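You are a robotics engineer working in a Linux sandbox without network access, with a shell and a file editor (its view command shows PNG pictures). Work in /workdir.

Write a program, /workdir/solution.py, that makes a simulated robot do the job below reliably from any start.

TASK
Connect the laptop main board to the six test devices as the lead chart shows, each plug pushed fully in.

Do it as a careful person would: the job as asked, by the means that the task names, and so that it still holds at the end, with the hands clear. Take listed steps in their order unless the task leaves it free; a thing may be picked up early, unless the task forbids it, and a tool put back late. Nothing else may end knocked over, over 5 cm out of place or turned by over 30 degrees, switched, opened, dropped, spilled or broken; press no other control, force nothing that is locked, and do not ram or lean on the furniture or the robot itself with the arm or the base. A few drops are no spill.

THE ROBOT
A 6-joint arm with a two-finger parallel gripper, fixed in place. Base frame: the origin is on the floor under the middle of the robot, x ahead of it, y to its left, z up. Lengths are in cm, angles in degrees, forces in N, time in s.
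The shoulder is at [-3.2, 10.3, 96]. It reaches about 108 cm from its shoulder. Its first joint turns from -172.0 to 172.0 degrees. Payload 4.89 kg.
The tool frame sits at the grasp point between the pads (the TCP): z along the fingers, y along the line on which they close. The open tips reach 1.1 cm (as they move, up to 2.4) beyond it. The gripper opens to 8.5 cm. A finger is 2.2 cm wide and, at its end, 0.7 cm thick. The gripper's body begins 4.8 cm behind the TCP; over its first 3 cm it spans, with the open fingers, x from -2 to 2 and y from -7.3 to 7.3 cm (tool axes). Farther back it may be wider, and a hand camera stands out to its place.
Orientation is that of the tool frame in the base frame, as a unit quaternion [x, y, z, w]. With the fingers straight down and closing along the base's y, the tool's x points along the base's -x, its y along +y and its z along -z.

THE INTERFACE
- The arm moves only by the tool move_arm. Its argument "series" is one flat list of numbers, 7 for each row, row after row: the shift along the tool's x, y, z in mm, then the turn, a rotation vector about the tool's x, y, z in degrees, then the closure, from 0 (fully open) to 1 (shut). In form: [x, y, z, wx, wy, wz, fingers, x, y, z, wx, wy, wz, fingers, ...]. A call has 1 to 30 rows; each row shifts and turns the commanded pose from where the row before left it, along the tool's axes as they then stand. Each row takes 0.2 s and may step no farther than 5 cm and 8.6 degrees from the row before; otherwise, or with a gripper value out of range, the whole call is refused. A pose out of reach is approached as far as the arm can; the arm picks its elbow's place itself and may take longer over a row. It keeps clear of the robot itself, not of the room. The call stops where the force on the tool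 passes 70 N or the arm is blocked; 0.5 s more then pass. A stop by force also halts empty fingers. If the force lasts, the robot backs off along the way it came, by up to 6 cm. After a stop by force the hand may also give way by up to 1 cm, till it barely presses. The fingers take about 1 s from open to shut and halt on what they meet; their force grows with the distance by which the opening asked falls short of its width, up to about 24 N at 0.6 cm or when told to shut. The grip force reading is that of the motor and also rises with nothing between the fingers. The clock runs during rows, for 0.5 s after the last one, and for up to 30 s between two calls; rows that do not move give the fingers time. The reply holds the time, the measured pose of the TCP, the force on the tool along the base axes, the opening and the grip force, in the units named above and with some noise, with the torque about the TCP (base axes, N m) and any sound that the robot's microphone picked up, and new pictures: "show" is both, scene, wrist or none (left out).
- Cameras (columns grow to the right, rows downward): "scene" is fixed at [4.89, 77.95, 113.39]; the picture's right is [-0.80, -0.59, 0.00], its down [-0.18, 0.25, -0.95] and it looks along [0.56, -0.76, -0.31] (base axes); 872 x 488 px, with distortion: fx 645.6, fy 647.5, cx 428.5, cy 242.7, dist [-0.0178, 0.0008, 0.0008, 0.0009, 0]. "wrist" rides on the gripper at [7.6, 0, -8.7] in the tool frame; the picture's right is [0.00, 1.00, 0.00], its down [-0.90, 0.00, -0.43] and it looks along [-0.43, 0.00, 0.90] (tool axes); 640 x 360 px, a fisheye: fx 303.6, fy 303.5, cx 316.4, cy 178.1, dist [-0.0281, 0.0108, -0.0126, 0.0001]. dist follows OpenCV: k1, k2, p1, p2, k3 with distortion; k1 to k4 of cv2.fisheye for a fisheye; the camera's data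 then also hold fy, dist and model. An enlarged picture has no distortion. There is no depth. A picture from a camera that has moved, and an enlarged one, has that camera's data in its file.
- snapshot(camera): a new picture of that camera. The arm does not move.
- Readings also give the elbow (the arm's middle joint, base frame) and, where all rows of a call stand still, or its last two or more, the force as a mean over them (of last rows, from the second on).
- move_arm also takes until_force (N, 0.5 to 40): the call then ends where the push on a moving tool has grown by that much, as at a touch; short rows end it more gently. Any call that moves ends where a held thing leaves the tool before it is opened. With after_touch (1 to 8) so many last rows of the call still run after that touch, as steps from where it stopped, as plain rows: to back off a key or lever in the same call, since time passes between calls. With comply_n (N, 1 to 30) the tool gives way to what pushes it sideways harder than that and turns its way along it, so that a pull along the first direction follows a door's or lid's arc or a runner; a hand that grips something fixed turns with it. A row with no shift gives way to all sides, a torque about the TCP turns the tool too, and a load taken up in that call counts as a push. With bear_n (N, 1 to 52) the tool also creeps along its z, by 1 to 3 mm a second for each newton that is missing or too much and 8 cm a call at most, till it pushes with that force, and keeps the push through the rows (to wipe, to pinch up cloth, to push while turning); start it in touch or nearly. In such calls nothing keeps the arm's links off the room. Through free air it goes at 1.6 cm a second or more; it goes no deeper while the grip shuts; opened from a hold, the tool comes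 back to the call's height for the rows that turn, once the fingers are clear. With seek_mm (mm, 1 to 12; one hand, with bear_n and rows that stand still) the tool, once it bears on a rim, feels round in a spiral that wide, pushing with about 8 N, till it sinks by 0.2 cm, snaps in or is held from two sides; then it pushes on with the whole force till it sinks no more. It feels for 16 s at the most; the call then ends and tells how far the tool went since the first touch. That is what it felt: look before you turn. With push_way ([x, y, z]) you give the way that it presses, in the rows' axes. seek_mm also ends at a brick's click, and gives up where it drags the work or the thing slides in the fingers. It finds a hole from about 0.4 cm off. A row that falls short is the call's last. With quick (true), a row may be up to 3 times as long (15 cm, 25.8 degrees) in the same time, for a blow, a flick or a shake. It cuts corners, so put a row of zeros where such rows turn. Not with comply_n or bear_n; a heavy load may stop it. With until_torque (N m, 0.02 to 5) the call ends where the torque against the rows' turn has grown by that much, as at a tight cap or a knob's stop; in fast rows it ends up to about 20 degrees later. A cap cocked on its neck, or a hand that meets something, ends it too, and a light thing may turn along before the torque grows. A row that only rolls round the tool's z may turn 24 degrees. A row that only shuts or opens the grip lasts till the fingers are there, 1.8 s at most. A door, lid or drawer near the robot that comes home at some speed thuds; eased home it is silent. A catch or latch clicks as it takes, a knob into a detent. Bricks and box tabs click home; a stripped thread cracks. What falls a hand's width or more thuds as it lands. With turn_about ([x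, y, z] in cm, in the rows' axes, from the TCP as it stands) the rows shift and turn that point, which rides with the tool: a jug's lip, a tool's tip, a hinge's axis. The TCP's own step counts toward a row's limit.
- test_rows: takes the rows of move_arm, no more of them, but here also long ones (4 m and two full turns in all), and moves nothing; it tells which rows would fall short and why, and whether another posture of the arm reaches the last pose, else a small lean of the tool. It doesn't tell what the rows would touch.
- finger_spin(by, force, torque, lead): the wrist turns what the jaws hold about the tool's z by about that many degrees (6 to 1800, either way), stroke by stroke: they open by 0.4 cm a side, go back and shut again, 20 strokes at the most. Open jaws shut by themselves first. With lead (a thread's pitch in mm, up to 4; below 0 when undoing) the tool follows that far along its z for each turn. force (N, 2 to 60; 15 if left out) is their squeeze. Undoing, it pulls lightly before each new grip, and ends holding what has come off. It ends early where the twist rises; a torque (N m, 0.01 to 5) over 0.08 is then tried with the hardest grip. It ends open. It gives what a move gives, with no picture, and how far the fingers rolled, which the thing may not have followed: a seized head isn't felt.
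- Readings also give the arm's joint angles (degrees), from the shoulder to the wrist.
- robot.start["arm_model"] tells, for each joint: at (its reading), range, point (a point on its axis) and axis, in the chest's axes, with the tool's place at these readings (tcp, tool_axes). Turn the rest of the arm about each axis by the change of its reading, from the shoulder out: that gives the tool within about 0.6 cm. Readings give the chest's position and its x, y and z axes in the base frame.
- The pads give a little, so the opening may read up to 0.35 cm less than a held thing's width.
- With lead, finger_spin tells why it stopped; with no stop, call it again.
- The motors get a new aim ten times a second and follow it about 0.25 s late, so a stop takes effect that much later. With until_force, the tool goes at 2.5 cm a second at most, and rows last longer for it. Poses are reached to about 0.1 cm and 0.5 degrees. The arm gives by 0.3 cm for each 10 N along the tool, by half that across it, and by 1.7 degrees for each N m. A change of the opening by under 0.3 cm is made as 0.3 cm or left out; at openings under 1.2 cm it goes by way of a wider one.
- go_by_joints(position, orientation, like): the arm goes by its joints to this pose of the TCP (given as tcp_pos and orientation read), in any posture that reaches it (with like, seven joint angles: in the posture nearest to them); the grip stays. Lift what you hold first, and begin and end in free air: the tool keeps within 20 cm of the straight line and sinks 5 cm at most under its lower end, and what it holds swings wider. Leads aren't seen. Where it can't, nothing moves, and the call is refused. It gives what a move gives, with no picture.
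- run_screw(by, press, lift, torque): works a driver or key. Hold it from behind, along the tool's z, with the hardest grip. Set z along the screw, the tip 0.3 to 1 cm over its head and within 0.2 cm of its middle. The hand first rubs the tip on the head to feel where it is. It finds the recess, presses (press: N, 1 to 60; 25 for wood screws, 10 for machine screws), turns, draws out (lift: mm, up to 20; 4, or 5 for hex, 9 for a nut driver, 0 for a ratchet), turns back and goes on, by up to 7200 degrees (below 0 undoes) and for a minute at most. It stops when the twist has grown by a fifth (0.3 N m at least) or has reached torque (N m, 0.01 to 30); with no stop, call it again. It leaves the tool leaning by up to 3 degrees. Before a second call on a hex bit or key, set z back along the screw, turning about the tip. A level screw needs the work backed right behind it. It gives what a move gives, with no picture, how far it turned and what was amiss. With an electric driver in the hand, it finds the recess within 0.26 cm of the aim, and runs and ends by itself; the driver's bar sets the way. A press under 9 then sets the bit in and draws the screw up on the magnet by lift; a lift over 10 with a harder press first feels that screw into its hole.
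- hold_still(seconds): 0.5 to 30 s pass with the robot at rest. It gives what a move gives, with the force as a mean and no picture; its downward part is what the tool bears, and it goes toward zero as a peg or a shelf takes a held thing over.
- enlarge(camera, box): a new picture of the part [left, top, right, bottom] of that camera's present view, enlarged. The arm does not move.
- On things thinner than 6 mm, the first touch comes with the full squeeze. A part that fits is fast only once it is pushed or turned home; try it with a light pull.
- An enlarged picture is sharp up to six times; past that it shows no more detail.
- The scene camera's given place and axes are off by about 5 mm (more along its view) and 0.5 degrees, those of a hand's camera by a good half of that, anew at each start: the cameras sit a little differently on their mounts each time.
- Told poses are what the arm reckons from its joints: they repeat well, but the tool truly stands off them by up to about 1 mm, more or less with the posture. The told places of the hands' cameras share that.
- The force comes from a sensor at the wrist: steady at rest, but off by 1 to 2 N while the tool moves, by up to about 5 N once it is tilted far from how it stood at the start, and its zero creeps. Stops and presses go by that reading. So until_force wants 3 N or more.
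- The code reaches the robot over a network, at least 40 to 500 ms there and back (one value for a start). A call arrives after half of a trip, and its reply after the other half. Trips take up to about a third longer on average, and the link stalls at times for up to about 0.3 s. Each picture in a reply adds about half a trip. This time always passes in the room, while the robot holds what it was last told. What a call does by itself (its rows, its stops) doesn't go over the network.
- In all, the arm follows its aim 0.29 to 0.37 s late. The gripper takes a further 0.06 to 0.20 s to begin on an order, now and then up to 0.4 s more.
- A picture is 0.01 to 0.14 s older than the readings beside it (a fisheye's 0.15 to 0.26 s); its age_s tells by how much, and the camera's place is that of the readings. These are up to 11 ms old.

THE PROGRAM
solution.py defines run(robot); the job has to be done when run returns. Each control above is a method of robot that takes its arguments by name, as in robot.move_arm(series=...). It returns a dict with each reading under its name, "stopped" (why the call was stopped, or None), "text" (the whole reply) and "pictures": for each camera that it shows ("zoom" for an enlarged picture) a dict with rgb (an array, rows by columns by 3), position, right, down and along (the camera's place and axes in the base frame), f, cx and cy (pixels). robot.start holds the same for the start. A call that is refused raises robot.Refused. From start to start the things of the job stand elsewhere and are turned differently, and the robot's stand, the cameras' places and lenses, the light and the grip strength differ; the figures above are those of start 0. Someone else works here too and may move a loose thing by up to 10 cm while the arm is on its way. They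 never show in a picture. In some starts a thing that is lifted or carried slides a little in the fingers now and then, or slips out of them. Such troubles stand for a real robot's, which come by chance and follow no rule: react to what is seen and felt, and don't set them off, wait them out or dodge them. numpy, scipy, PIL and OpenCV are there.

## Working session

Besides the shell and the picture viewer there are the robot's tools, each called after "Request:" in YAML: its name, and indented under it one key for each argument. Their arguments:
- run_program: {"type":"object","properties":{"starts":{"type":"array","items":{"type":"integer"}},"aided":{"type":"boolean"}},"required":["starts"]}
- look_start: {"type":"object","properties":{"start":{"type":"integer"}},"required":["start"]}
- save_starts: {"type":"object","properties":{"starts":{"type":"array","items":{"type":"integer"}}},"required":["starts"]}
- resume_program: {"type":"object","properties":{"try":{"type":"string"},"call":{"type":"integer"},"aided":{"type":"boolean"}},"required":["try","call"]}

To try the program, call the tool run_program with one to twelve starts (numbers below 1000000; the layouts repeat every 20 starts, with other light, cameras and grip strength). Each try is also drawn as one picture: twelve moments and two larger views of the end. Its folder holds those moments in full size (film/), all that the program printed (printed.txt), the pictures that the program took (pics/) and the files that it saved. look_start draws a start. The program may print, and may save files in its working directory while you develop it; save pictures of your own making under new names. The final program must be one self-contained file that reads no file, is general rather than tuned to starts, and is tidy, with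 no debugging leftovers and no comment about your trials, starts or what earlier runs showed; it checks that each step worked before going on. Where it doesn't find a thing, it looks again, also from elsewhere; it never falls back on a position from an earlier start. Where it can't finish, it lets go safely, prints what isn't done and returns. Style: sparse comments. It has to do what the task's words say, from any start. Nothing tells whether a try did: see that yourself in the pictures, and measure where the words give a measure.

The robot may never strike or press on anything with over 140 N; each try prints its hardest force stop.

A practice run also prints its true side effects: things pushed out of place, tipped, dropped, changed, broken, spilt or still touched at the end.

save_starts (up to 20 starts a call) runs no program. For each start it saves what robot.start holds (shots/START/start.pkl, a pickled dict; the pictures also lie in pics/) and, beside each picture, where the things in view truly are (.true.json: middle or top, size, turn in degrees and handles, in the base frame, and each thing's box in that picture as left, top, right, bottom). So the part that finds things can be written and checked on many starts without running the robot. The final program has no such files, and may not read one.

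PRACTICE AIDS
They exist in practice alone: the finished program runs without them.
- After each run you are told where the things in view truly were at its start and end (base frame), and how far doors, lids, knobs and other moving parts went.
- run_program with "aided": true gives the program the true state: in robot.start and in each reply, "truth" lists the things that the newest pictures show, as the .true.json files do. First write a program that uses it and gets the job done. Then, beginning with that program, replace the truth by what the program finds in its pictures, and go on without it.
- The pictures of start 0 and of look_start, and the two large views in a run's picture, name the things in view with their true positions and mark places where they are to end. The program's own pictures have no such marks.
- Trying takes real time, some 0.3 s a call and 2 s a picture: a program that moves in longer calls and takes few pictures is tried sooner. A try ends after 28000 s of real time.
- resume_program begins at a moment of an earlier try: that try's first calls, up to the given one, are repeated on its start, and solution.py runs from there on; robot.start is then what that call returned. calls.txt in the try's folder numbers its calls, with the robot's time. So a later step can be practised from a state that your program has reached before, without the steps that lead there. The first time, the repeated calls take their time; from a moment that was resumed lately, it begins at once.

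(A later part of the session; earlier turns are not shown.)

View /workdir/v/m0.png

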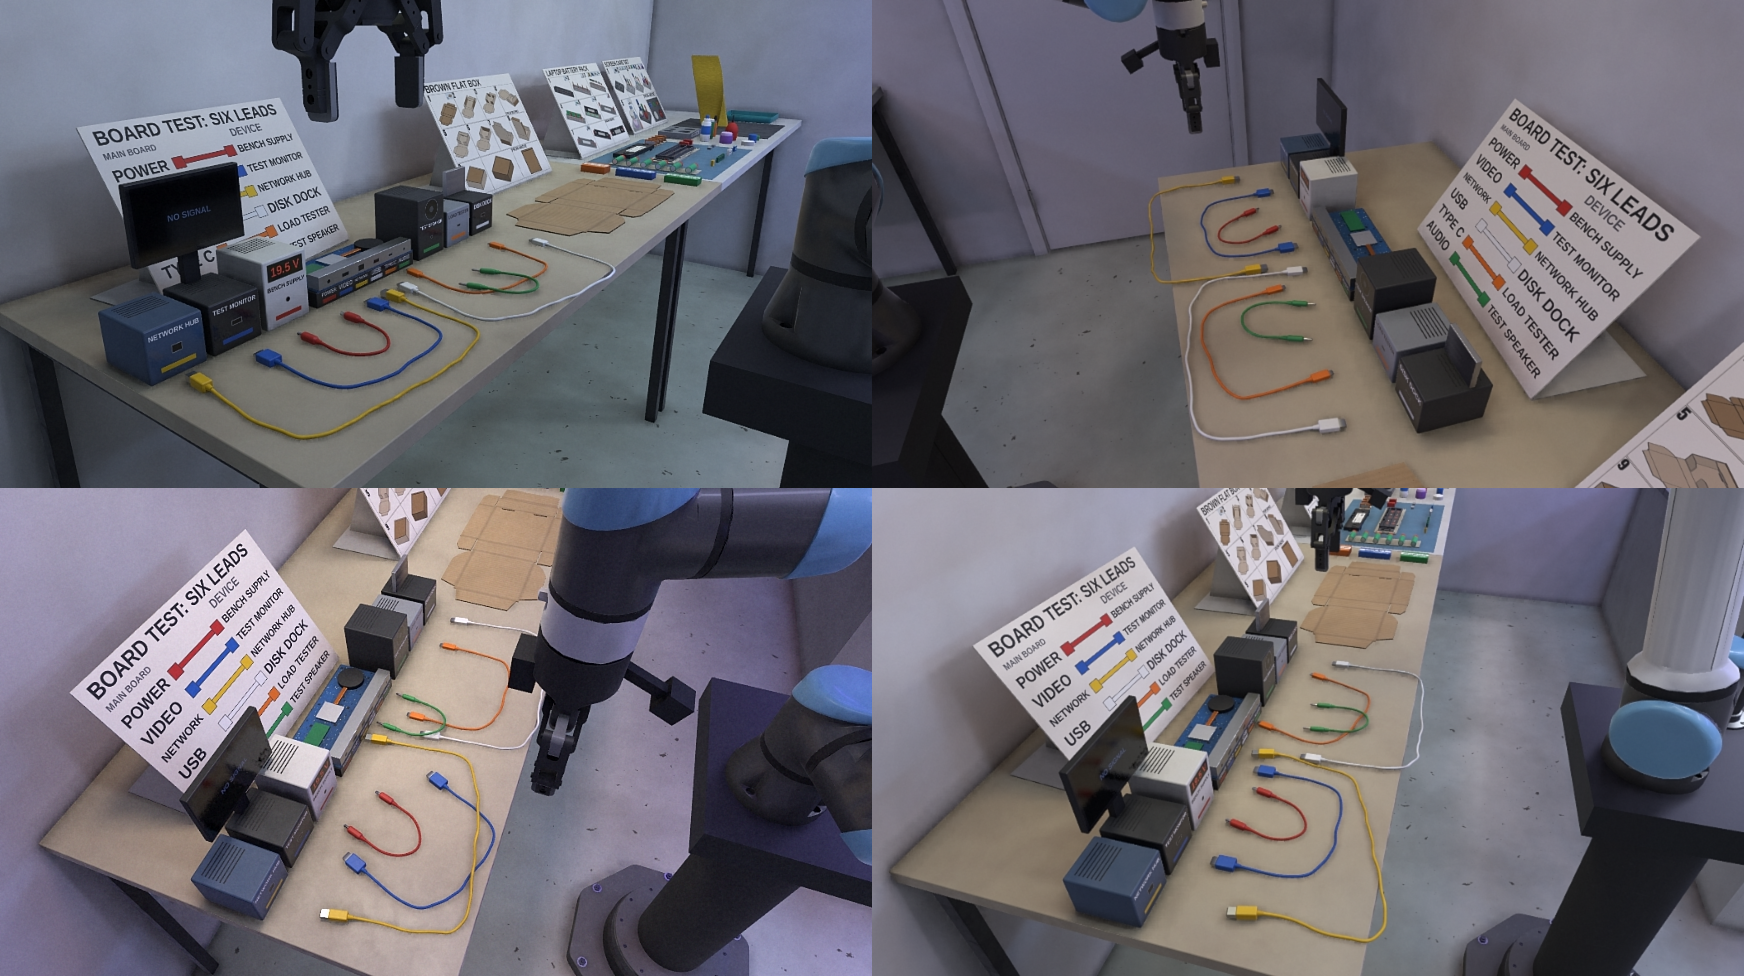

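View /workdir/v/m4.png

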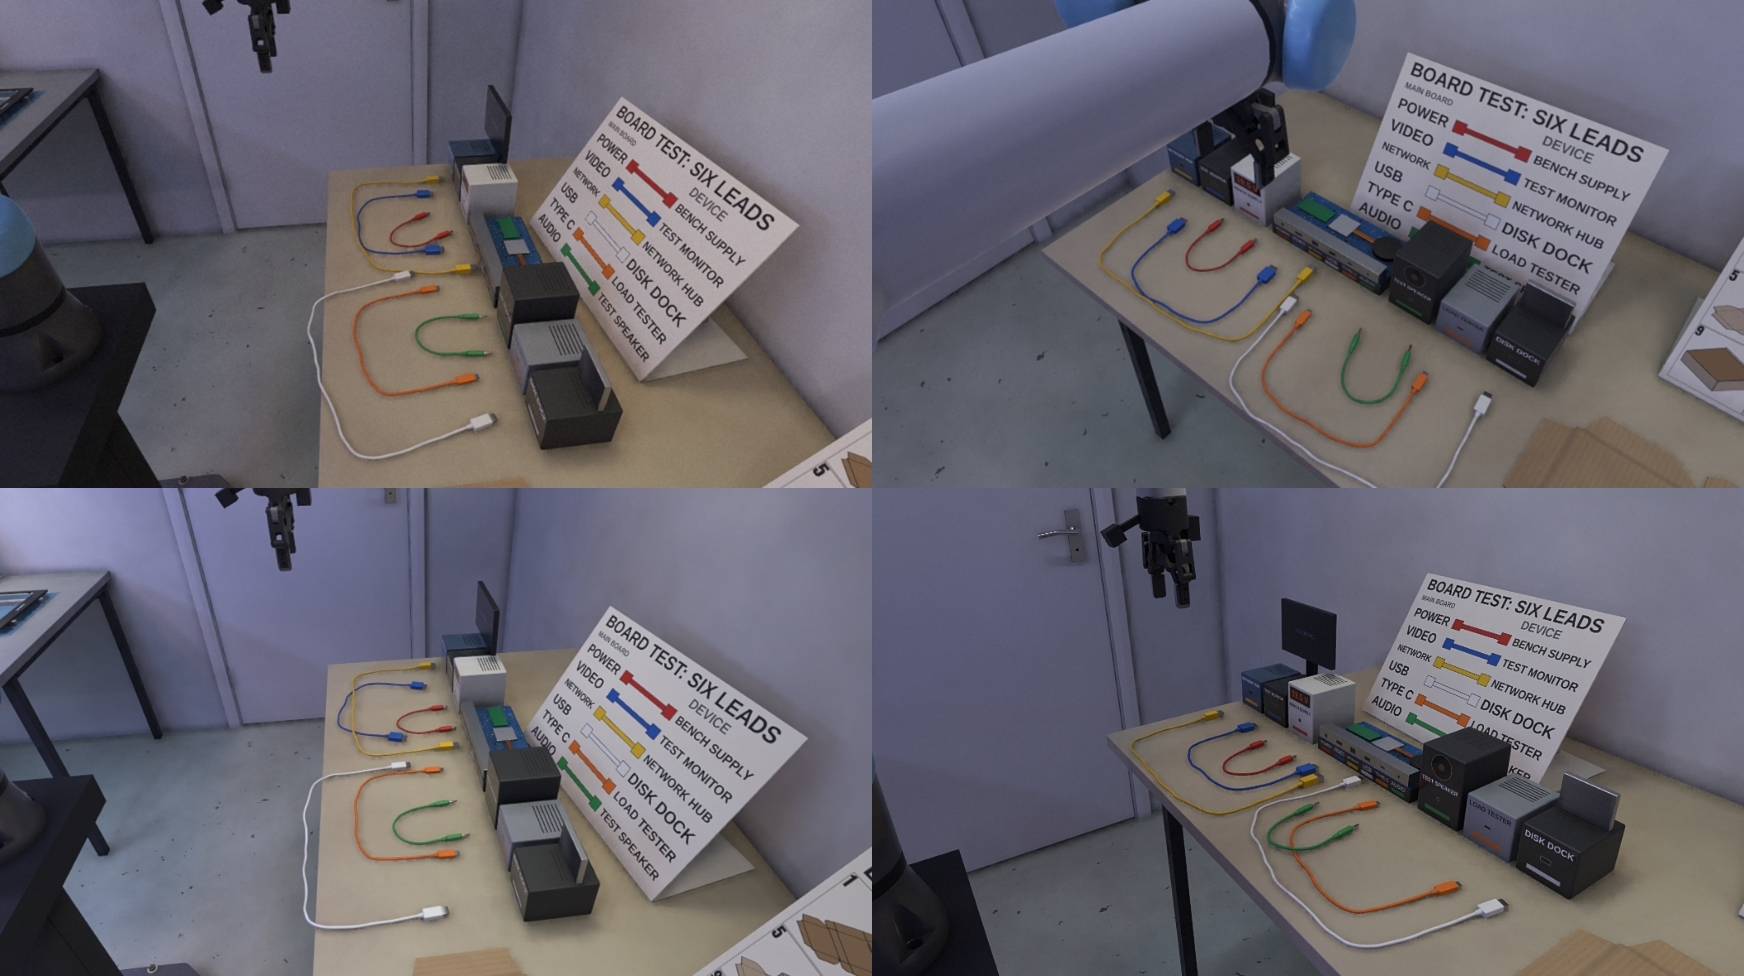

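View /workdir/v/m8.png

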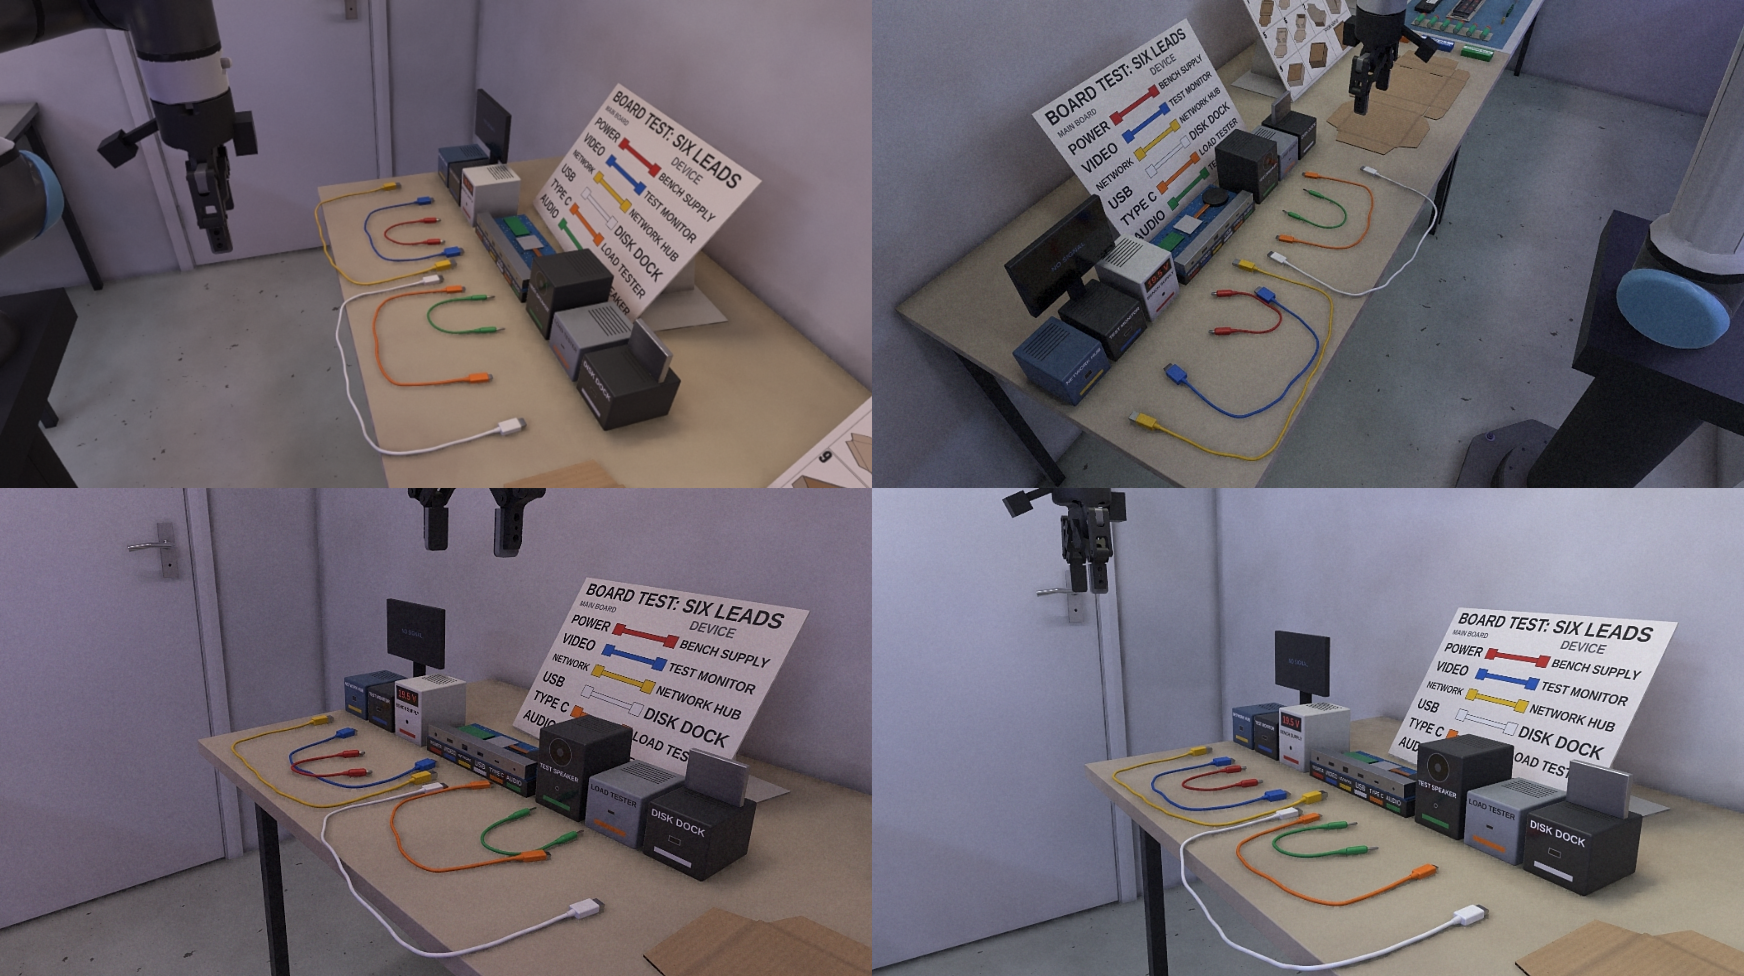

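View /workdir/v/m12.png

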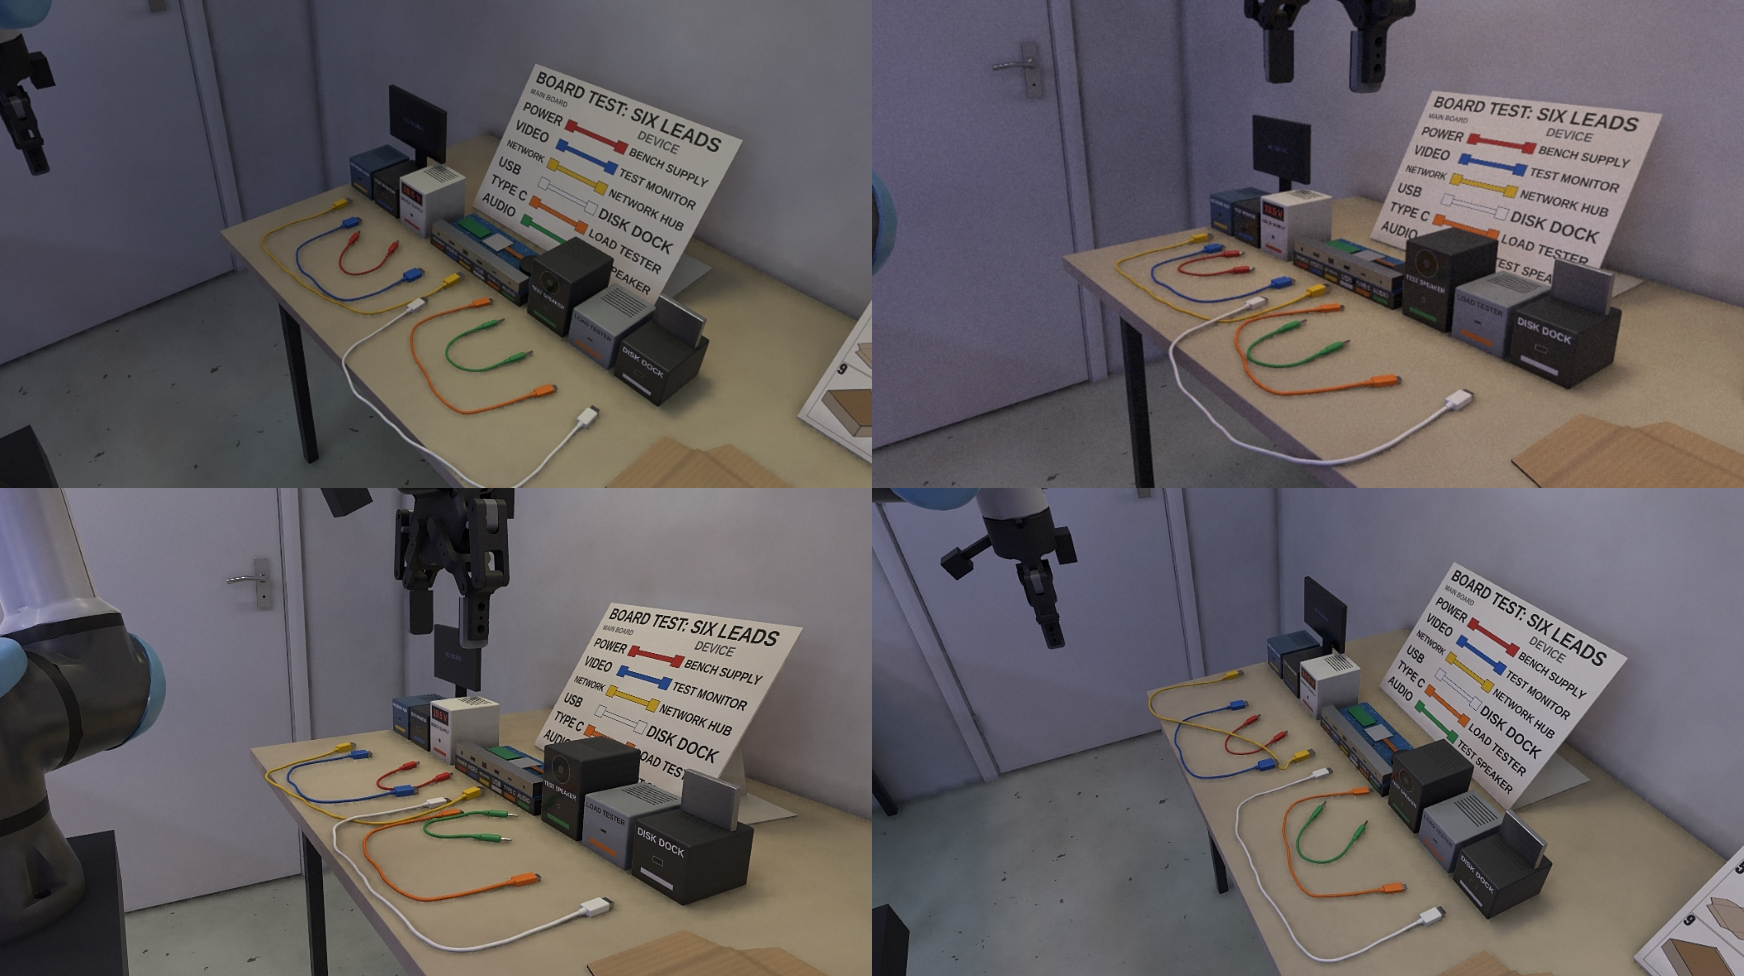

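View /workdir/v/m16.png

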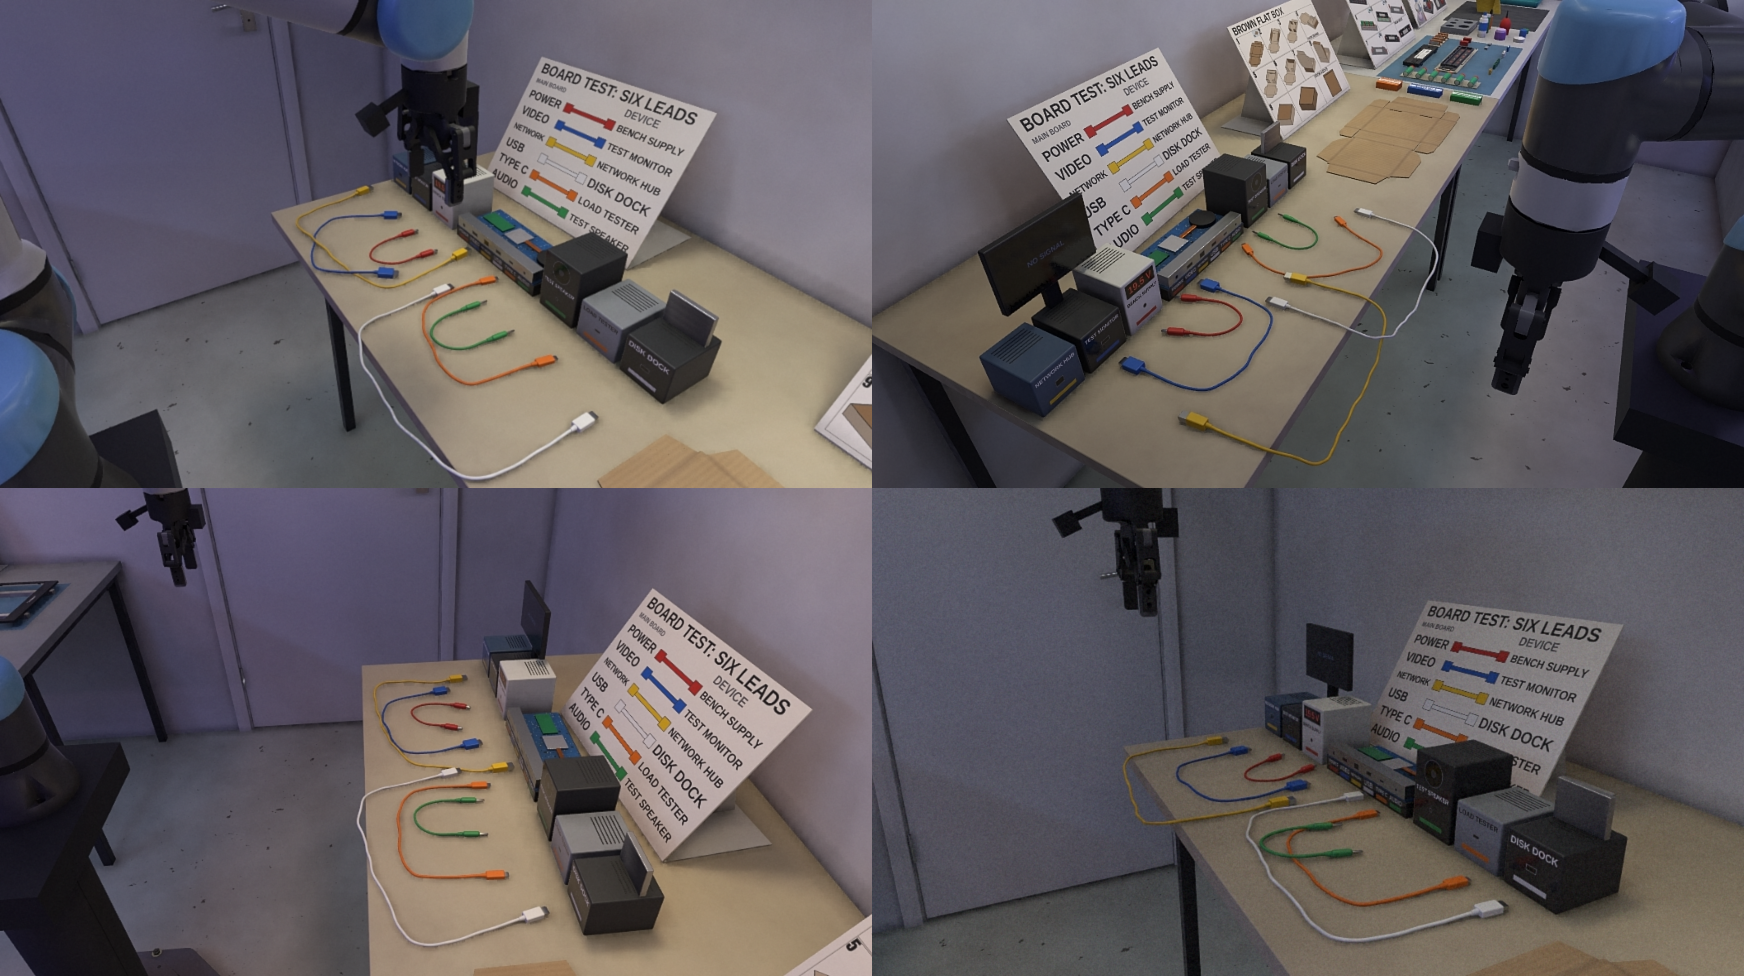

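```bash
cd /workdir; python3 -c "
import json
names=set()
for i in range(20):
    th={}
    for c in ('scene','wrist'):
        for t in json.load(open(f'shots/{i}/pics/000_{c}.true.json'))['things']:
            th[(t['name'],tuple(t['centre']))]=t
            names.add(t['name'])
    print(i,' | '.join(f\"{k[0][:3]} {k[1][0]},{k[1][1]},{k[1][2]} {t.get('yaw')}\" for k,t in th.items() if 'plug' in k[0]))
print(names)
"
```

```text
0 red 62.2,18.6,74.5 -92.0 | red 62.5,26.6,74.5 -92.0 | blu 62.2,13.1,74.5 -91.0 | blu 62.6,33.4,74.5 -91.0 | yel 62.1,9.5,74.6 -94.0 | yel 64.5,42.0,74.6 -94.0 | whi 62.6,5.3,74.4 -102.0 | whi 56.0,-26.7,74.4 -102.0 | ora 65.6,-0.5,74.4 -101.0 | ora 61.6,-20.4,74.4 -101.0
1 red 70.9,18.9,74.5 -68.0 | red 67.8,26.3,74.5 -68.0 | blu 72.1,12.6,74.5 -90.0 | blu 72.1,32.9,74.5 -90.0 | yel 64.9,7.7,74.6 -92.0 | yel 65.8,40.3,74.6 -92.0 | whi 72.0,5.5,74.4 -97.0 | whi 68.1,-26.8,74.4 -97.0 | ora 67.1,1.7,74.4 -84.0 | ora 69.3,-18.5,74.4 -84.0
2 red 65.1,20.3,74.5 -107.0 | red 67.4,28.0,74.5 -107.0 | blu 58.0,14.1,74.5 -114.0 | blu 65.0,32.8,74.5 -110.0 | yel 71.2,9.4,74.6 -81.0 | yel 64.2,41.2,74.6 -77.0 | whi 62.3,5.1,74.4 -82.0 | whi 67.0,-27.2,74.4 -82.0 | ora 66.4,1.7,74.4 -89.0 | ora 66.8,-18.6,74.4 -89.0
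3 red 66.2,17.6,74.5 -102.0 | red 68.0,25.4,74.5 -102.0 | blu 67.5,12.6,74.5 -89.0 | blu 67.0,32.9,74.5 -89.0 | yel 69.1,8.3,74.6 -76.0 | yel 61.5,40.0,74.6 -76.0 | whi 60.6,7.1,74.4 -87.0 | whi 62.2,-25.5,74.4 -87.0 | ora 71.6,0.1,74.4 -106.0 | ora 66.0,-19.4,74.4 -106.0
4 red 68.6,27.0,74.5 -63.0 | red 64.9,34.1,74.5 -63.0 | blu 65.7,22.4,74.5 -92.0 | blu 66.4,42.7,74.5 -92.0 | yel 70.7,15.9,74.6 -88.0 | yel 69.6,48.4,74.6 -88.0 | whi 59.2,15.5,74.4 -76.0 | whi 67.1,-16.1,74.4 -76.0 | ora 63.4,11.4,74.4 -82.0 | ora 66.2,-8.7,74.4 -82.0
5 red 68.4,34.4,74.5 -90.0 | red 68.4,42.4,74.5 -90.0 | blu 65.5,27.5,74.5 -85.0 | blu 63.9,47.7,74.5 -85.0 | yel 69.7,22.4,74.6 -86.0 | yel 67.5,55.0,74.6 -86.0 | whi 63.1,20.6,74.4 -84.0 | whi 66.8,-11.8,74.4 -84.0 | ora 62.5,17.1,74.4 -85.0 | ora 64.3,-3.1,74.4 -85.0
6 red 80.3,24.8,74.5 -86.0 | red 79.8,32.8,74.5 -86.0 | blu 69.8,23.5,74.5 -109.0 | blu 76.3,42.7,74.5 -109.0 | yel 79.6,18.9,74.6 -90.0 | yel 79.6,51.5,74.6 -88.0 | whi 69.6,14.4,74.4 -86.0 | whi 71.6,-18.1,74.4 -86.0 | ora 75.7,12.4,74.4 -92.0 | ora 75.1,-7.9,74.4 -92.0
7 red 66.4,17.5,74.5 -83.0 | red 65.4,25.4,74.5 -83.0 | blu 67.1,12.7,74.5 -91.0 | blu 67.6,33.0,74.5 -91.0 | yel 65.4,9.3,74.6 -89.0 | yel 65.0,41.9,74.6 -89.0 | whi 70.8,5.4,74.4 -95.0 | whi 65.1,-26.6,74.4 -101.0 | ora 68.1,-1.4,74.4 -104.0 | ora 63.5,-21.2,74.4 -103.0
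8 red 79.7,16.8,74.5 -101.0 | red 81.2,24.7,74.5 -101.0 | blu 82.1,12.6,74.5 -90.0 | blu 82.1,32.9,74.5 -90.0 | yel 79.3,8.8,74.6 -85.0 | yel 76.4,41.3,74.6 -85.0 | whi 75.9,5.5,74.4 -88.0 | whi 77.2,-27.1,74.4 -88.0 | ora 78.9,1.9,74.4 -98.0 | ora 76.1,-18.2,74.4 -98.0
9 red 71.9,27.3,74.5 -58.0 | red 67.7,34.0,74.5 -58.0 | blu 65.4,24.2,74.5 -101.0 | blu 69.3,44.1,74.5 -101.0 | yel 72.2,20.0,74.6 -83.0 | yel 68.4,52.4,74.6 -83.0 | whi 68.0,15.5,74.4 -98.0 | whi 63.7,-16.8,74.4 -98.0 | ora 69.1,10.2,74.4 -76.0 | ora 74.1,-9.4,74.4 -76.0
10 red 69.2,21.5,74.6 -112.0 | red 72.5,28.8,74.5 -112.0 | blu 79.3,17.9,74.5 -84.0 | blu 76.8,38.0,74.5 -81.0 | yel 75.9,14.1,74.6 -91.0 | yel 76.6,46.7,74.6 -91.0 | whi 75.0,10.5,74.4 -100.0 | whi 69.5,-21.7,74.4 -100.0 | ora 81.2,7.4,74.4 -114.0 | ora 72.9,-11.3,74.4 -115.0
11 red 68.2,19.7,74.5 -100.0 | red 69.6,27.5,74.5 -100.0 | blu 68.5,12.4,74.5 -94.0 | blu 70.1,32.7,74.5 -94.0 | yel 72.5,8.4,74.6 -85.0 | yel 69.7,40.9,74.6 -85.0 | whi 66.1,5.5,74.4 -90.0 | whi 65.9,-27.1,74.4 -90.0 | ora 67.6,2.4,74.4 -86.0 | ora 69.0,-17.9,74.4 -86.0
12 red 77.6,21.4,74.5 -60.0 | red 73.6,28.3,74.5 -60.0 | blu 75.3,12.7,74.5 -92.0 | blu 75.9,33.0,74.5 -92.0 | yel 79.7,7.3,74.6 -87.0 | yel 78.1,39.8,74.6 -87.0 | whi 70.9,6.1,74.4 -83.0 | whi 74.8,-26.2,74.4 -83.0 | ora 79.7,0.0,74.4 -107.0 | ora 73.7,-19.3,74.4 -107.0
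13 red 70.3,30.9,74.5 -111.0 | red 73.2,38.3,74.5 -111.0 | blu 72.2,22.6,74.5 -90.0 | blu 72.2,42.9,74.5 -90.0 | yel 74.3,16.6,74.6 -87.0 | yel 73.3,49.2,74.6 -88.0 | whi 64.7,18.9,74.5 -78.0 | whi 67.4,-15.2,74.4 -86.0 | ora 72.0,11.1,74.4 -114.0 | ora 63.9,-7.5,74.4 -113.0
14 red 64.6,24.6,74.5 -72.0 | red 62.2,32.2,74.5 -72.0 | blu 56.4,21.8,74.5 -96.0 | blu 56.7,42.0,74.5 -94.0 | yel 65.1,15.9,74.6 -72.0 | yel 55.6,47.1,74.6 -70.0 | whi 58.7,15.5,74.4 -91.0 | whi 60.3,-17.4,74.4 -87.0 | ora 58.5,11.1,74.4 -94.0 | ora 57.1,-9.2,74.4 -94.0
15 red 79.9,28.4,74.5 -69.0 | red 77.1,35.9,74.5 -69.0 | blu 74.2,21.9,74.6 -96.0 | blu 76.2,42.1,74.5 -96.0 | yel 81.3,21.1,74.6 -87.0 | yel 79.6,53.7,74.6 -87.0 | whi 82.1,15.4,74.4 -90.0 | whi 82.1,-17.2,74.4 -90.0 | ora 86.2,8.3,74.4 -108.0 | ora 80.0,-11.0,74.4 -108.0
16 red 65.2,30.5,74.5 -93.0 | red 65.7,38.5,74.5 -93.0 | blu 55.8,29.1,74.6 -125.0 | blu 66.0,46.6,74.5 -122.0 | yel 70.4,27.0,74.6 -82.0 | yel 65.8,59.2,74.6 -80.0 | whi 61.8,19.9,74.4 -88.0 | whi 62.8,-12.6,74.4 -88.0 | ora 70.0,18.1,74.4 -102.0 | ora 65.7,-1.8,74.4 -102.0
17 red 81.4,16.9,74.5 -68.0 | red 78.4,24.3,74.5 -68.0 | blu 80.2,12.5,74.5 -88.0 | blu 79.5,32.8,74.5 -88.0 | yel 67.6,4.0,74.8 -82.0 | yel 65.5,36.5,74.7 -86.0 | whi 67.5,10.9,74.5 -89.0 | whi 65.7,-21.7,74.5 -92.0 | ora 80.1,0.4,74.4 -124.0 | ora 68.8,-16.4,74.4 -124.0
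18 red 77.9,18.6,74.5 -112.0 | red 80.8,26.1,74.5 -112.0 | blu 80.9,12.6,74.5 -80.0 | blu 77.3,32.6,74.5 -80.0 | yel 85.1,4.8,74.6 -84.0 | yel 81.7,37.3,74.6 -84.0 | whi 75.5,4.5,74.4 -77.0 | whi 83.1,-27.2,74.4 -77.0 | ora 80.3,0.6,74.4 -93.0 | ora 79.1,-19.6,74.4 -93.0
19 red 85.4,23.8,74.5 -71.0 | red 82.8,31.3,74.5 -71.0 | blu 80.4,17.8,74.5 -85.0 | blu 78.5,38.0,74.5 -85.0 | yel 75.1,12.6,74.6 -92.0 | yel 76.5,45.2,74.6 -92.0 | whi 86.3,10.1,74.4 -95.0 | whi 83.2,-22.4,74.4 -95.0 | ora 84.5,3.7,74.4 -93.0 | ora 83.5,-16.5,74.4 -93.0
{'blue test lead', 'yellow plug', 'orange test lead', 'blue plug', 'red plug', 'white plug', 'red test lead', 'white test lead', 'orange plug', 'green test lead', 'yellow test lead'}
```

```bash
cd /workdir; mkdir -p dev; cat > dev/base.py <<'EOF'
import numpy as np, cv2, pickle, time
from scipy.spatial.transform import Rotation as Rot
np.set_printoptions(precision=2, suppress=True, linewidth=160)
DOWN = np.diag([-1., 1., -1.])
def tool(yaw=0, pitch=0):
    return (Rot.from_euler('z', yaw, degrees=True) * Rot.from_euler('y', -pitch, degrees=True)).as_matrix() @ DOWN
class Arm:
    def __init__(s, robot):
        s.r = robot; s.last = robot.start; s.g = 0.0; s.n = 0; s.log=[]
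    @property
    def p(s): return np.array(s.last['tcp_pos'], float)
    @property
    def R(s): return Rot.from_quat(s.last['orientation']).as_matrix()
    def rows(s, p, R, step=4.0, turn=7.0, g=None):
        p0, R0 = s.p, s.R
        w = Rot.from_matrix(R0.T @ R).as_rotvec()
        n = int(max(1, np.ceil(np.linalg.norm(p - p0) / step), np.ceil(np.degrees(np.linalg.norm(w)) / turn)))
        out = []
        for i in range(n):
            Ri = R0 @ Rot.from_rotvec(w * i / n).as_matrix()
            out.append([*(Ri.T @ (p - p0) * 10 / n), *np.degrees(w / n), s.g if g is None else g])
        return out
    def send(s, rows, **k):
        s.last = s.r.move_arm(series=[float(x) for r in rows for x in r], **k)
        return s.last
    def go(s, p, R=None, step=4.0, turn=7.0, g=None, **k):
        if g is not None: s.g = g
        rows = s.rows(np.array(p, float), s.R if R is None else R, step, turn)
        for i in range(0, len(rows), 30):
            s.send(rows[i:i+30], **k)
        return s.last
    def grip(s, g, n=3):
        s.g = g
        return s.send([[0,0,0,0,0,0,g]]*n)
    def shot(s, name, box=None, cam='wrist'):
        r = s.r.snapshot(camera=cam) if box is None else s.r.enlarge(camera=cam, box=[float(b) for b in box])
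        pic = dict(r['pictures'][cam if box is None else 'zoom'])
        pic['tcp'] = s.p; pic['R'] = s.R; pic['box']=box
        pickle.dump(pic, open(f'{name}.pkl', 'wb'))
        cv2.imwrite(f'{name}.png', pic['rgb'][..., ::-1])
        return pic
EOF
cat dev/base.py > solution.py; cat >> solution.py <<'EOF'
def run(robot):
    a = Arm(robot)
    t=time.time()
    r=a.go([55, 8, 95], tool(0, 20)); print(r['text'])
    p=a.shot('a0'); print({k:(v if k!='rgb' else v.shape) for k,v in p.items()})
    p=a.shot('a1',[160,0,480,180]); print({k:(v if k!='rgb' else v.shape) for k,v in p.items()})
    p=a.shot('a2',[0,0,640,360]); print({k:(v if k!='rgb' else v.shape) for k,v in p.items()})
    p=a.shot('a3',[220,50,420,250]); print({k:(v if k!='rgb' else v.shape) for k,v in p.items()})
    print(time.time()-t)
    for i,y in enumerate([40,24,8,-8,-22]):
        r=a.go([60, y, 82], tool(0, 35)); print(r['text'])
        p=a.shot(f'b{i}')
        p=a.shot(f'c{i}',[160,40,480,220])
    print(robot.enlarge(camera='wrist',box=[300,100,360,160])['text'])
    print(time.time()-t)
EOF
```

```text
(no output)
```

Request:
run_program:
  starts: [0]
  aided: true

```text
start 0: the program ran to its end; ended at 14 s after 21 calls; force stops 0; side effects: none; picture: runs/002_start0/film.png
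truly, at the start (base frame, cm): red test lead middle [56.0, 22.9, 74.3]; red plug middle [62.2, 18.6, 74.5], turned -92.0 degrees; red plug middle [62.5, 26.6, 74.5], turned -92.0 degrees; blue test lead middle [52.1, 23.5, 74.2]; blue plug middle [62.2, 13.1, 74.5], turned -91.0 degrees; blue plug middle [62.6, 33.4, 74.5], turned -91.0 degrees; yellow test lead middle [49.2, 26.8, 74.2]; yellow plug middle [62.1, 9.5, 74.6], turned -94.0 degrees; yellow plug middle [64.5, 42.0, 74.6], turned -94.0 degrees; white test lead middle [45.6, -7.9, 74.2]; white plug middle [62.6, 5.3, 74.4], turned -102.0 degrees; white plug middle [56.0, -26.7, 74.4], turned -102.0 degrees; orange test lead middle [53.6, -8.4, 74.2]; orange plug middle [65.6, -0.5, 74.4], turned -101.0 degrees; orange plug middle [61.6, -20.4, 74.4], turned -101.0 degrees; green test lead middle [49.1, -5.8, 74.6]
truly, at the end (base frame, cm): red test lead middle [56.0, 22.9, 74.3]; red plug middle [62.2, 18.6, 74.5], turned -92.0 degrees; red plug middle [62.5, 26.6, 74.5], turned -92.0 degrees; blue test lead middle [52.1, 23.5, 74.2]; blue plug middle [62.2, 13.1, 74.5], turned -91.0 degrees; blue plug middle [62.6, 33.4, 74.5], turned -91.0 degrees; yellow test lead middle [49.2, 26.8, 74.2]; yellow plug middle [62.1, 9.5, 74.6], turned -94.0 degrees; yellow plug middle [64.5, 42.0, 74.6], turned -94.0 degrees; white test lead middle [45.6, -7.9, 74.2]; white plug middle [62.6, 5.3, 74.4], turned -102.0 degrees; white plug middle [56.0, -26.7, 74.4], turned -102.0 degrees; orange test lead middle [53.6, -8.4, 74.2]; orange plug middle [65.6, -0.5, 74.4], turned -101.0 degrees; orange plug middle [61.6, -20.4, 74.4], turned -101.0 degrees; green test lead middle [49.1, -5.8, 74.6]
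ay([ 0.7 , -0.  ,  0.71]), 'along': array([ 0.71, -0.01, -0.7 ]), 'f': 868.7, 'cx': 307.2, 'cy': 415.7, 'age_s': 0.172, 'rgb': (640, 640, 3), 'tcp': array([54.99,  8.05, 95.01]), 'R': array([[-0.94,  0.  ,  0.34],
       [ 0.  ,  1.  , -0.  ],
       [-0.34,  0.  , -0.94]]), 'box': [220, 50, 420, 250]}
8.335928678512573
time_s: 5.9
tcp_pos: [60.0, 40.12, 81.97]
orientation: [0.0, 0.953, -0.002, 0.302]
force: [-1.0, 0.2, -0.6]
torque: [-0.04, -0.2, -0.02]
width: 8.52
finger_force: 0.1
joint angles: [31.4, 37.2, 0.0, 110.7, 178.8, 107.6, 26.5]
elbow: [27.6, 14.01, 129.82]
joints allow a turn about the tool's z of: [140.0, -200.0]
chest position: [0.01, 0.0, 96.0]
chest axes: [[1.0, 0.0001, 0.0], [-0.0001, 1.0, -0.0001], [0.0, 0.0001, 1.0]]
time_s: 7.9
tcp_pos: [60.01, 23.89, 81.99]
orientation: [-0.002, 0.953, 0.001, 0.302]
force: [-0.6, 1.0, -0.6]
torque: [-0.14, -0.12, -0.1]
width: 8.52
finger_force: 0.1
joint angles: [14.0, 30.8, 0.0, 127.3, 192.5, 97.8, 11.4]
elbow: [26.99, 5.89, 132.49]
joints allow a turn about the tool's z of: [160.0, -180.0]
chest position: [0.01, -0.02, 96.0]
chest axes: [[1.0, -0.0001, 0.0], [0.0001, 1.0, 0.0], [0.0, 0.0, 1.0]]
time_s: 9.7
tcp_pos: [59.99, 8.04, 81.98]
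orientation: [0.001, 0.953, 0.003, 0.303]
force: [-0.6, 0.6, -0.8]
torque: [-0.11, -0.14, -0.07]
width: 8.52
finger_force: 0.1
joint angles: [-8.0, 27.4, 0.0, 136.6, 199.0, 85.2, -6.3]
elbow: [25.49, -2.01, 133.7]
joints allow a turn about the tool's z of: [180.0, -160.0]
chest position: [0.01, -0.01, 96.0]
chest axes: [[1.0, -0.0001, 0.0], [0.0001, 1.0, 0.0], [0.0, 0.0, 1.0]]
time_s: 11.6
tcp_pos: [60.01, -8.03, 82.05]
orientation: [0.0, 0.954, 0.0, 0.299]
force: [-0.8, 1.4, -0.3]
torque: [-0.2, -0.12, -0.13]
width: 8.52
finger_force: 0.1
joint angles: [-30.4, 25.9, 0.0, 136.9, 193.8, 73.2, -25.7]
elbow: [22.4, -8.81, 134.21]
joints allow a turn about the tool's z of: [200.0, -150.0]
chest position: [0.01, -0.02, 96.0]
chest axes: [[1.0, -0.0001, 0.0], [0.0001, 1.0, 0.0], [0.0, 0.0, 1.0]]
time_s: 13.3
tcp_pos: [59.97, -21.99, 82.07]
orientation: [0.0, 0.954, 0.0, 0.299]
force: [-0.6, 0.4, -0.4]
torque: [-0.09, -0.1, -0.06]
width: 8.52
finger_force: 0.1
joint angles: [-45.7, 27.4, 0.0, 129.7, 183.1, 65.9, -40.1]
elbow: [20.2, -13.5, 133.7]
joints allow a turn about the tool's z of: [210.0, -130.0]
chest position: [0.01, -0.01, 96.0]
chest axes: [[1.0, -0.0001, 0.0], [0.0001, 1.0, 0.0], [0.0, 0.0, 1.0]]
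7.86 times; it has an f, cx and cy of its own
32.620739221572876
```

```bash
cd /workdir; ls -R runs/002_start0 | head -80; head -40 runs/002_start0/printed.txt; cat runs/002_start0/calls.txt | cut -c1-200
```

```text
runs/002_start0:
a0.pkl
a0.png
a1.pkl
a1.png
a2.pkl
a2.png
a3.pkl
a3.png
b0.pkl
b0.png
b1.pkl
b1.png
b2.pkl
b2.png
b3.pkl
b3.png
b4.pkl
b4.png
c0.pkl
c0.png
c1.pkl
c1.png
c2.pkl
c2.png
c3.pkl
c3.png
c4.pkl
c4.png
calls.txt
film
film.png
pics
printed.txt
solution.py

runs/002_start0/film:
00_0s.png
01_0s.png
02_6s.png
03_6s.png
04_6s.png
05_6s.png
06_12s.png
07_12s.png
08_12s.png
09_12s.png
10_14s.png
11_14s.png

runs/002_start0/pics:
000_scene.json
000_scene.png
000_wrist.json
000_wrist.png
002_wrist.json
002_wrist.png
003_zoom.json
003_zoom.png
004_zoom.json
004_zoom.png
005_zoom.json
005_zoom.png
008_wrist.json
008_wrist.png
009_zoom.json
009_zoom.png
011_wrist.json
011_wrist.png
012_zoom.json
012_zoom.png
014_wrist.json
014_wrist.png
015_zoom.json
015_zoom.png
018_wrist.json
018_wrist.png
019_zoom.json
019_zoom.png
021_wrist.json
time_s: 2.9
tcp_pos: [54.99, 8.05, 95.01]
orientation: [0.001, 0.985, 0.0, 0.172]
force: [-0.1, 0.6, 0.2]
torque: [-0.13, -0.03, -0.04]
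width: 8.52
finger_force: 0.0
joint angles: [-7.6, -1.4, 0.0, 129.3, 147.6, 87.5, -7.0]
elbow: [5.09, 0.8, 138.48]
joints allow a turn about the tool's z of: [180.0, -160.0]
chest position: [0.02, -0.01, 96.0]
chest axes: [[1.0, -0.0001, 0.0], [0.0001, 1.0, 0.0], [0.0, 0.0, 1.0]]
{'position': array([ 44.88,   8.11, 100.6 ]), 'right': array([ 0.,  1., -0.]), 'down': array([ 0.7 , -0.  ,  0.71]), 'along': array([ 0.71, -0.  , -0.7 ]), 'f': 303.6, 'cx': 316.4, 'cy': 178.1, 'fy': 303.5, 'dist': array([-0.03,  0.01, -0.01,  0.  ]), 'model': 'fisheye', 'age_s': 0.188, 'rgb': (360, 640, 3), 'tcp': array([54.99,  8.05, 95.01]), 'R': array([[-0.94,  0.  ,  0.34],
       [ 0.  ,  1.  , -0.  ],
       [-0.34,  0.  , -0.94]]), 'box': None}
{'position': array([ 44.87,   8.14, 100.59]), 'right': array([ 0.,  1., -0.]), 'down': array([ 0.7 , -0.  ,  0.71]), 'along': array([ 0.71, -0.  , -0.7 ]), 'f': 462.9, 'cx': 310.4, 'cy': 497.4, 'age_s': 0.188, 'rgb': (640, 640, 3), 'tcp': array([54.99,  8.05, 95.01]), 'R': array([[-0.94,  0.  ,  0.34],
       [ 0.  ,  1.  , -0.  ],
       [-0.34,  0.  , -0.94]]), 'box': [160, 0, 480, 180]}
{'position': array([ 44.87,   8.15, 100.59]), 'right': array([ 0.,  1., -0.]), 'down': array([ 0.7 , -0.  ,  0.71]), 'along': array([ 0.71, -0.  , -0.7 ]), 'f': 149.2, 'cx': 319.8, 'cy': 319.8, 'age_s': 0.175, 'rgb': (640, 640, 3), 'tcp': array([54.99,  8.05, 95.01]), 'R': array([[-0.94,  0.  ,  0.34],
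       [ 0.  ,  1.  , -0.  ],
       [-0.34,  0.  , -0.94]]), 'box': [0, 0, 640, 360]}
{'position': array([ 44.87,   8.15, 100.58]), 'right': array([ 0.,  1., -0.]), 'down': array([ 0.7 , -0.  ,  0.71]), 'along': array([ 0.71, -0.01, -0.7 ]), 'f': 868.7, 'cx': 307.2, 'cy': 415.7, 'age_s': 0.172, 'rgb': (640, 640, 3), 'tcp': array([54.99,  8.05, 95.01]), 'R': array([[-0.94,  0.  ,  0.34],
       [ 0.  ,  1.  , -0.  ],
       [-0.34,  0.  , -0.94]]), 'box': [220, 50, 420, 250]}
8.335928678512573
time_s: 5.9
tcp_pos: [60.0, 40.12, 81.97]
orientation: [0.0, 0.953, -0.002, 0.302]
force: [-1.0, 0.2, -0.6]
torque: [-0.04, -0.2, -0.02]
width: 8.52
finger_force: 0.1
joint angles: [31.4, 37.2, 0.0, 110.7, 178.8, 107.6, 26.5]
elbow: [27.6, 14.01, 129.82]
joints allow a turn about the tool's z of: [140.0, -200.0]
chest position: [0.01, 0.0, 96.0]
chest axes: [[1.0, 0.0001, 0.0], [-0.0001, 1.0, -0.0001], [0.0, 0.0001, 1.0]]
time_s: 7.9
tcp_pos: [60.01, 23.89, 81.99]
orientation: [-0.002, 0.953, 0.001, 0.302]
1 2.9 s move_arm
2 3.0 s snapshot
3 3.1 s enlarge
4 3.2 s enlarge
5 3.3 s enlarge
6 5.9 s move_arm
7 5.9 s snapshot
8 6.0 s enlarge
9 7.9 s move_arm
10 8.0 s snapshot
11 8.1 s enlarge
12 9.7 s move_arm
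13 9.7 s snapshot
14 9.8 s enlarge
15 11.6 s move_arm
16 11.6 s snapshot
17 11.7 s enlarge
18 13.3 s move_arm
19 13.4 s snapshot
20 13.5 s enlarge
21 13.6 s enlarge
```

```bash
cd /workdir; cat > dev/mont.py <<'EOF'
import sys,cv2,numpy as np
def mont(files,out,cols=3,size=None):
    ims=[cv2.imread(f) if isinstance(f,str) else f for f in files]
    if size: ims=[cv2.resize(i,(size,int(i.shape[0]*size/i.shape[1])),interpolation=cv2.INTER_AREA) for i in ims]
    h=max(i.shape[0] for i in ims); w=max(i.shape[1] for i in ims)
    rows=(len(ims)+cols-1)//cols
    M=np.zeros((rows*h,cols*w,3),np.uint8)
    for k,i in enumerate(ims):
        M[k//cols*h:k//cols*h+i.shape[0],k%cols*w:k%cols*w+i.shape[1]]=i
    cv2.imwrite(out,M)
if __name__=='__main__':
    mont(sys.argv[4:],sys.argv[1],int(sys.argv[2]),int(sys.argv[3]) or None)
EOF
cd runs/002_start0; python3 ../../dev/mont.py ../../v/a.png 3 0 a0.png a1.png a3.png b0.png b2.png b4.png;  python3 ../../dev/mont.py ../../v/b.png 3 0 c0.png c1.png c2.png c3.png c4.png a2.png
```

```text
(no output)
```

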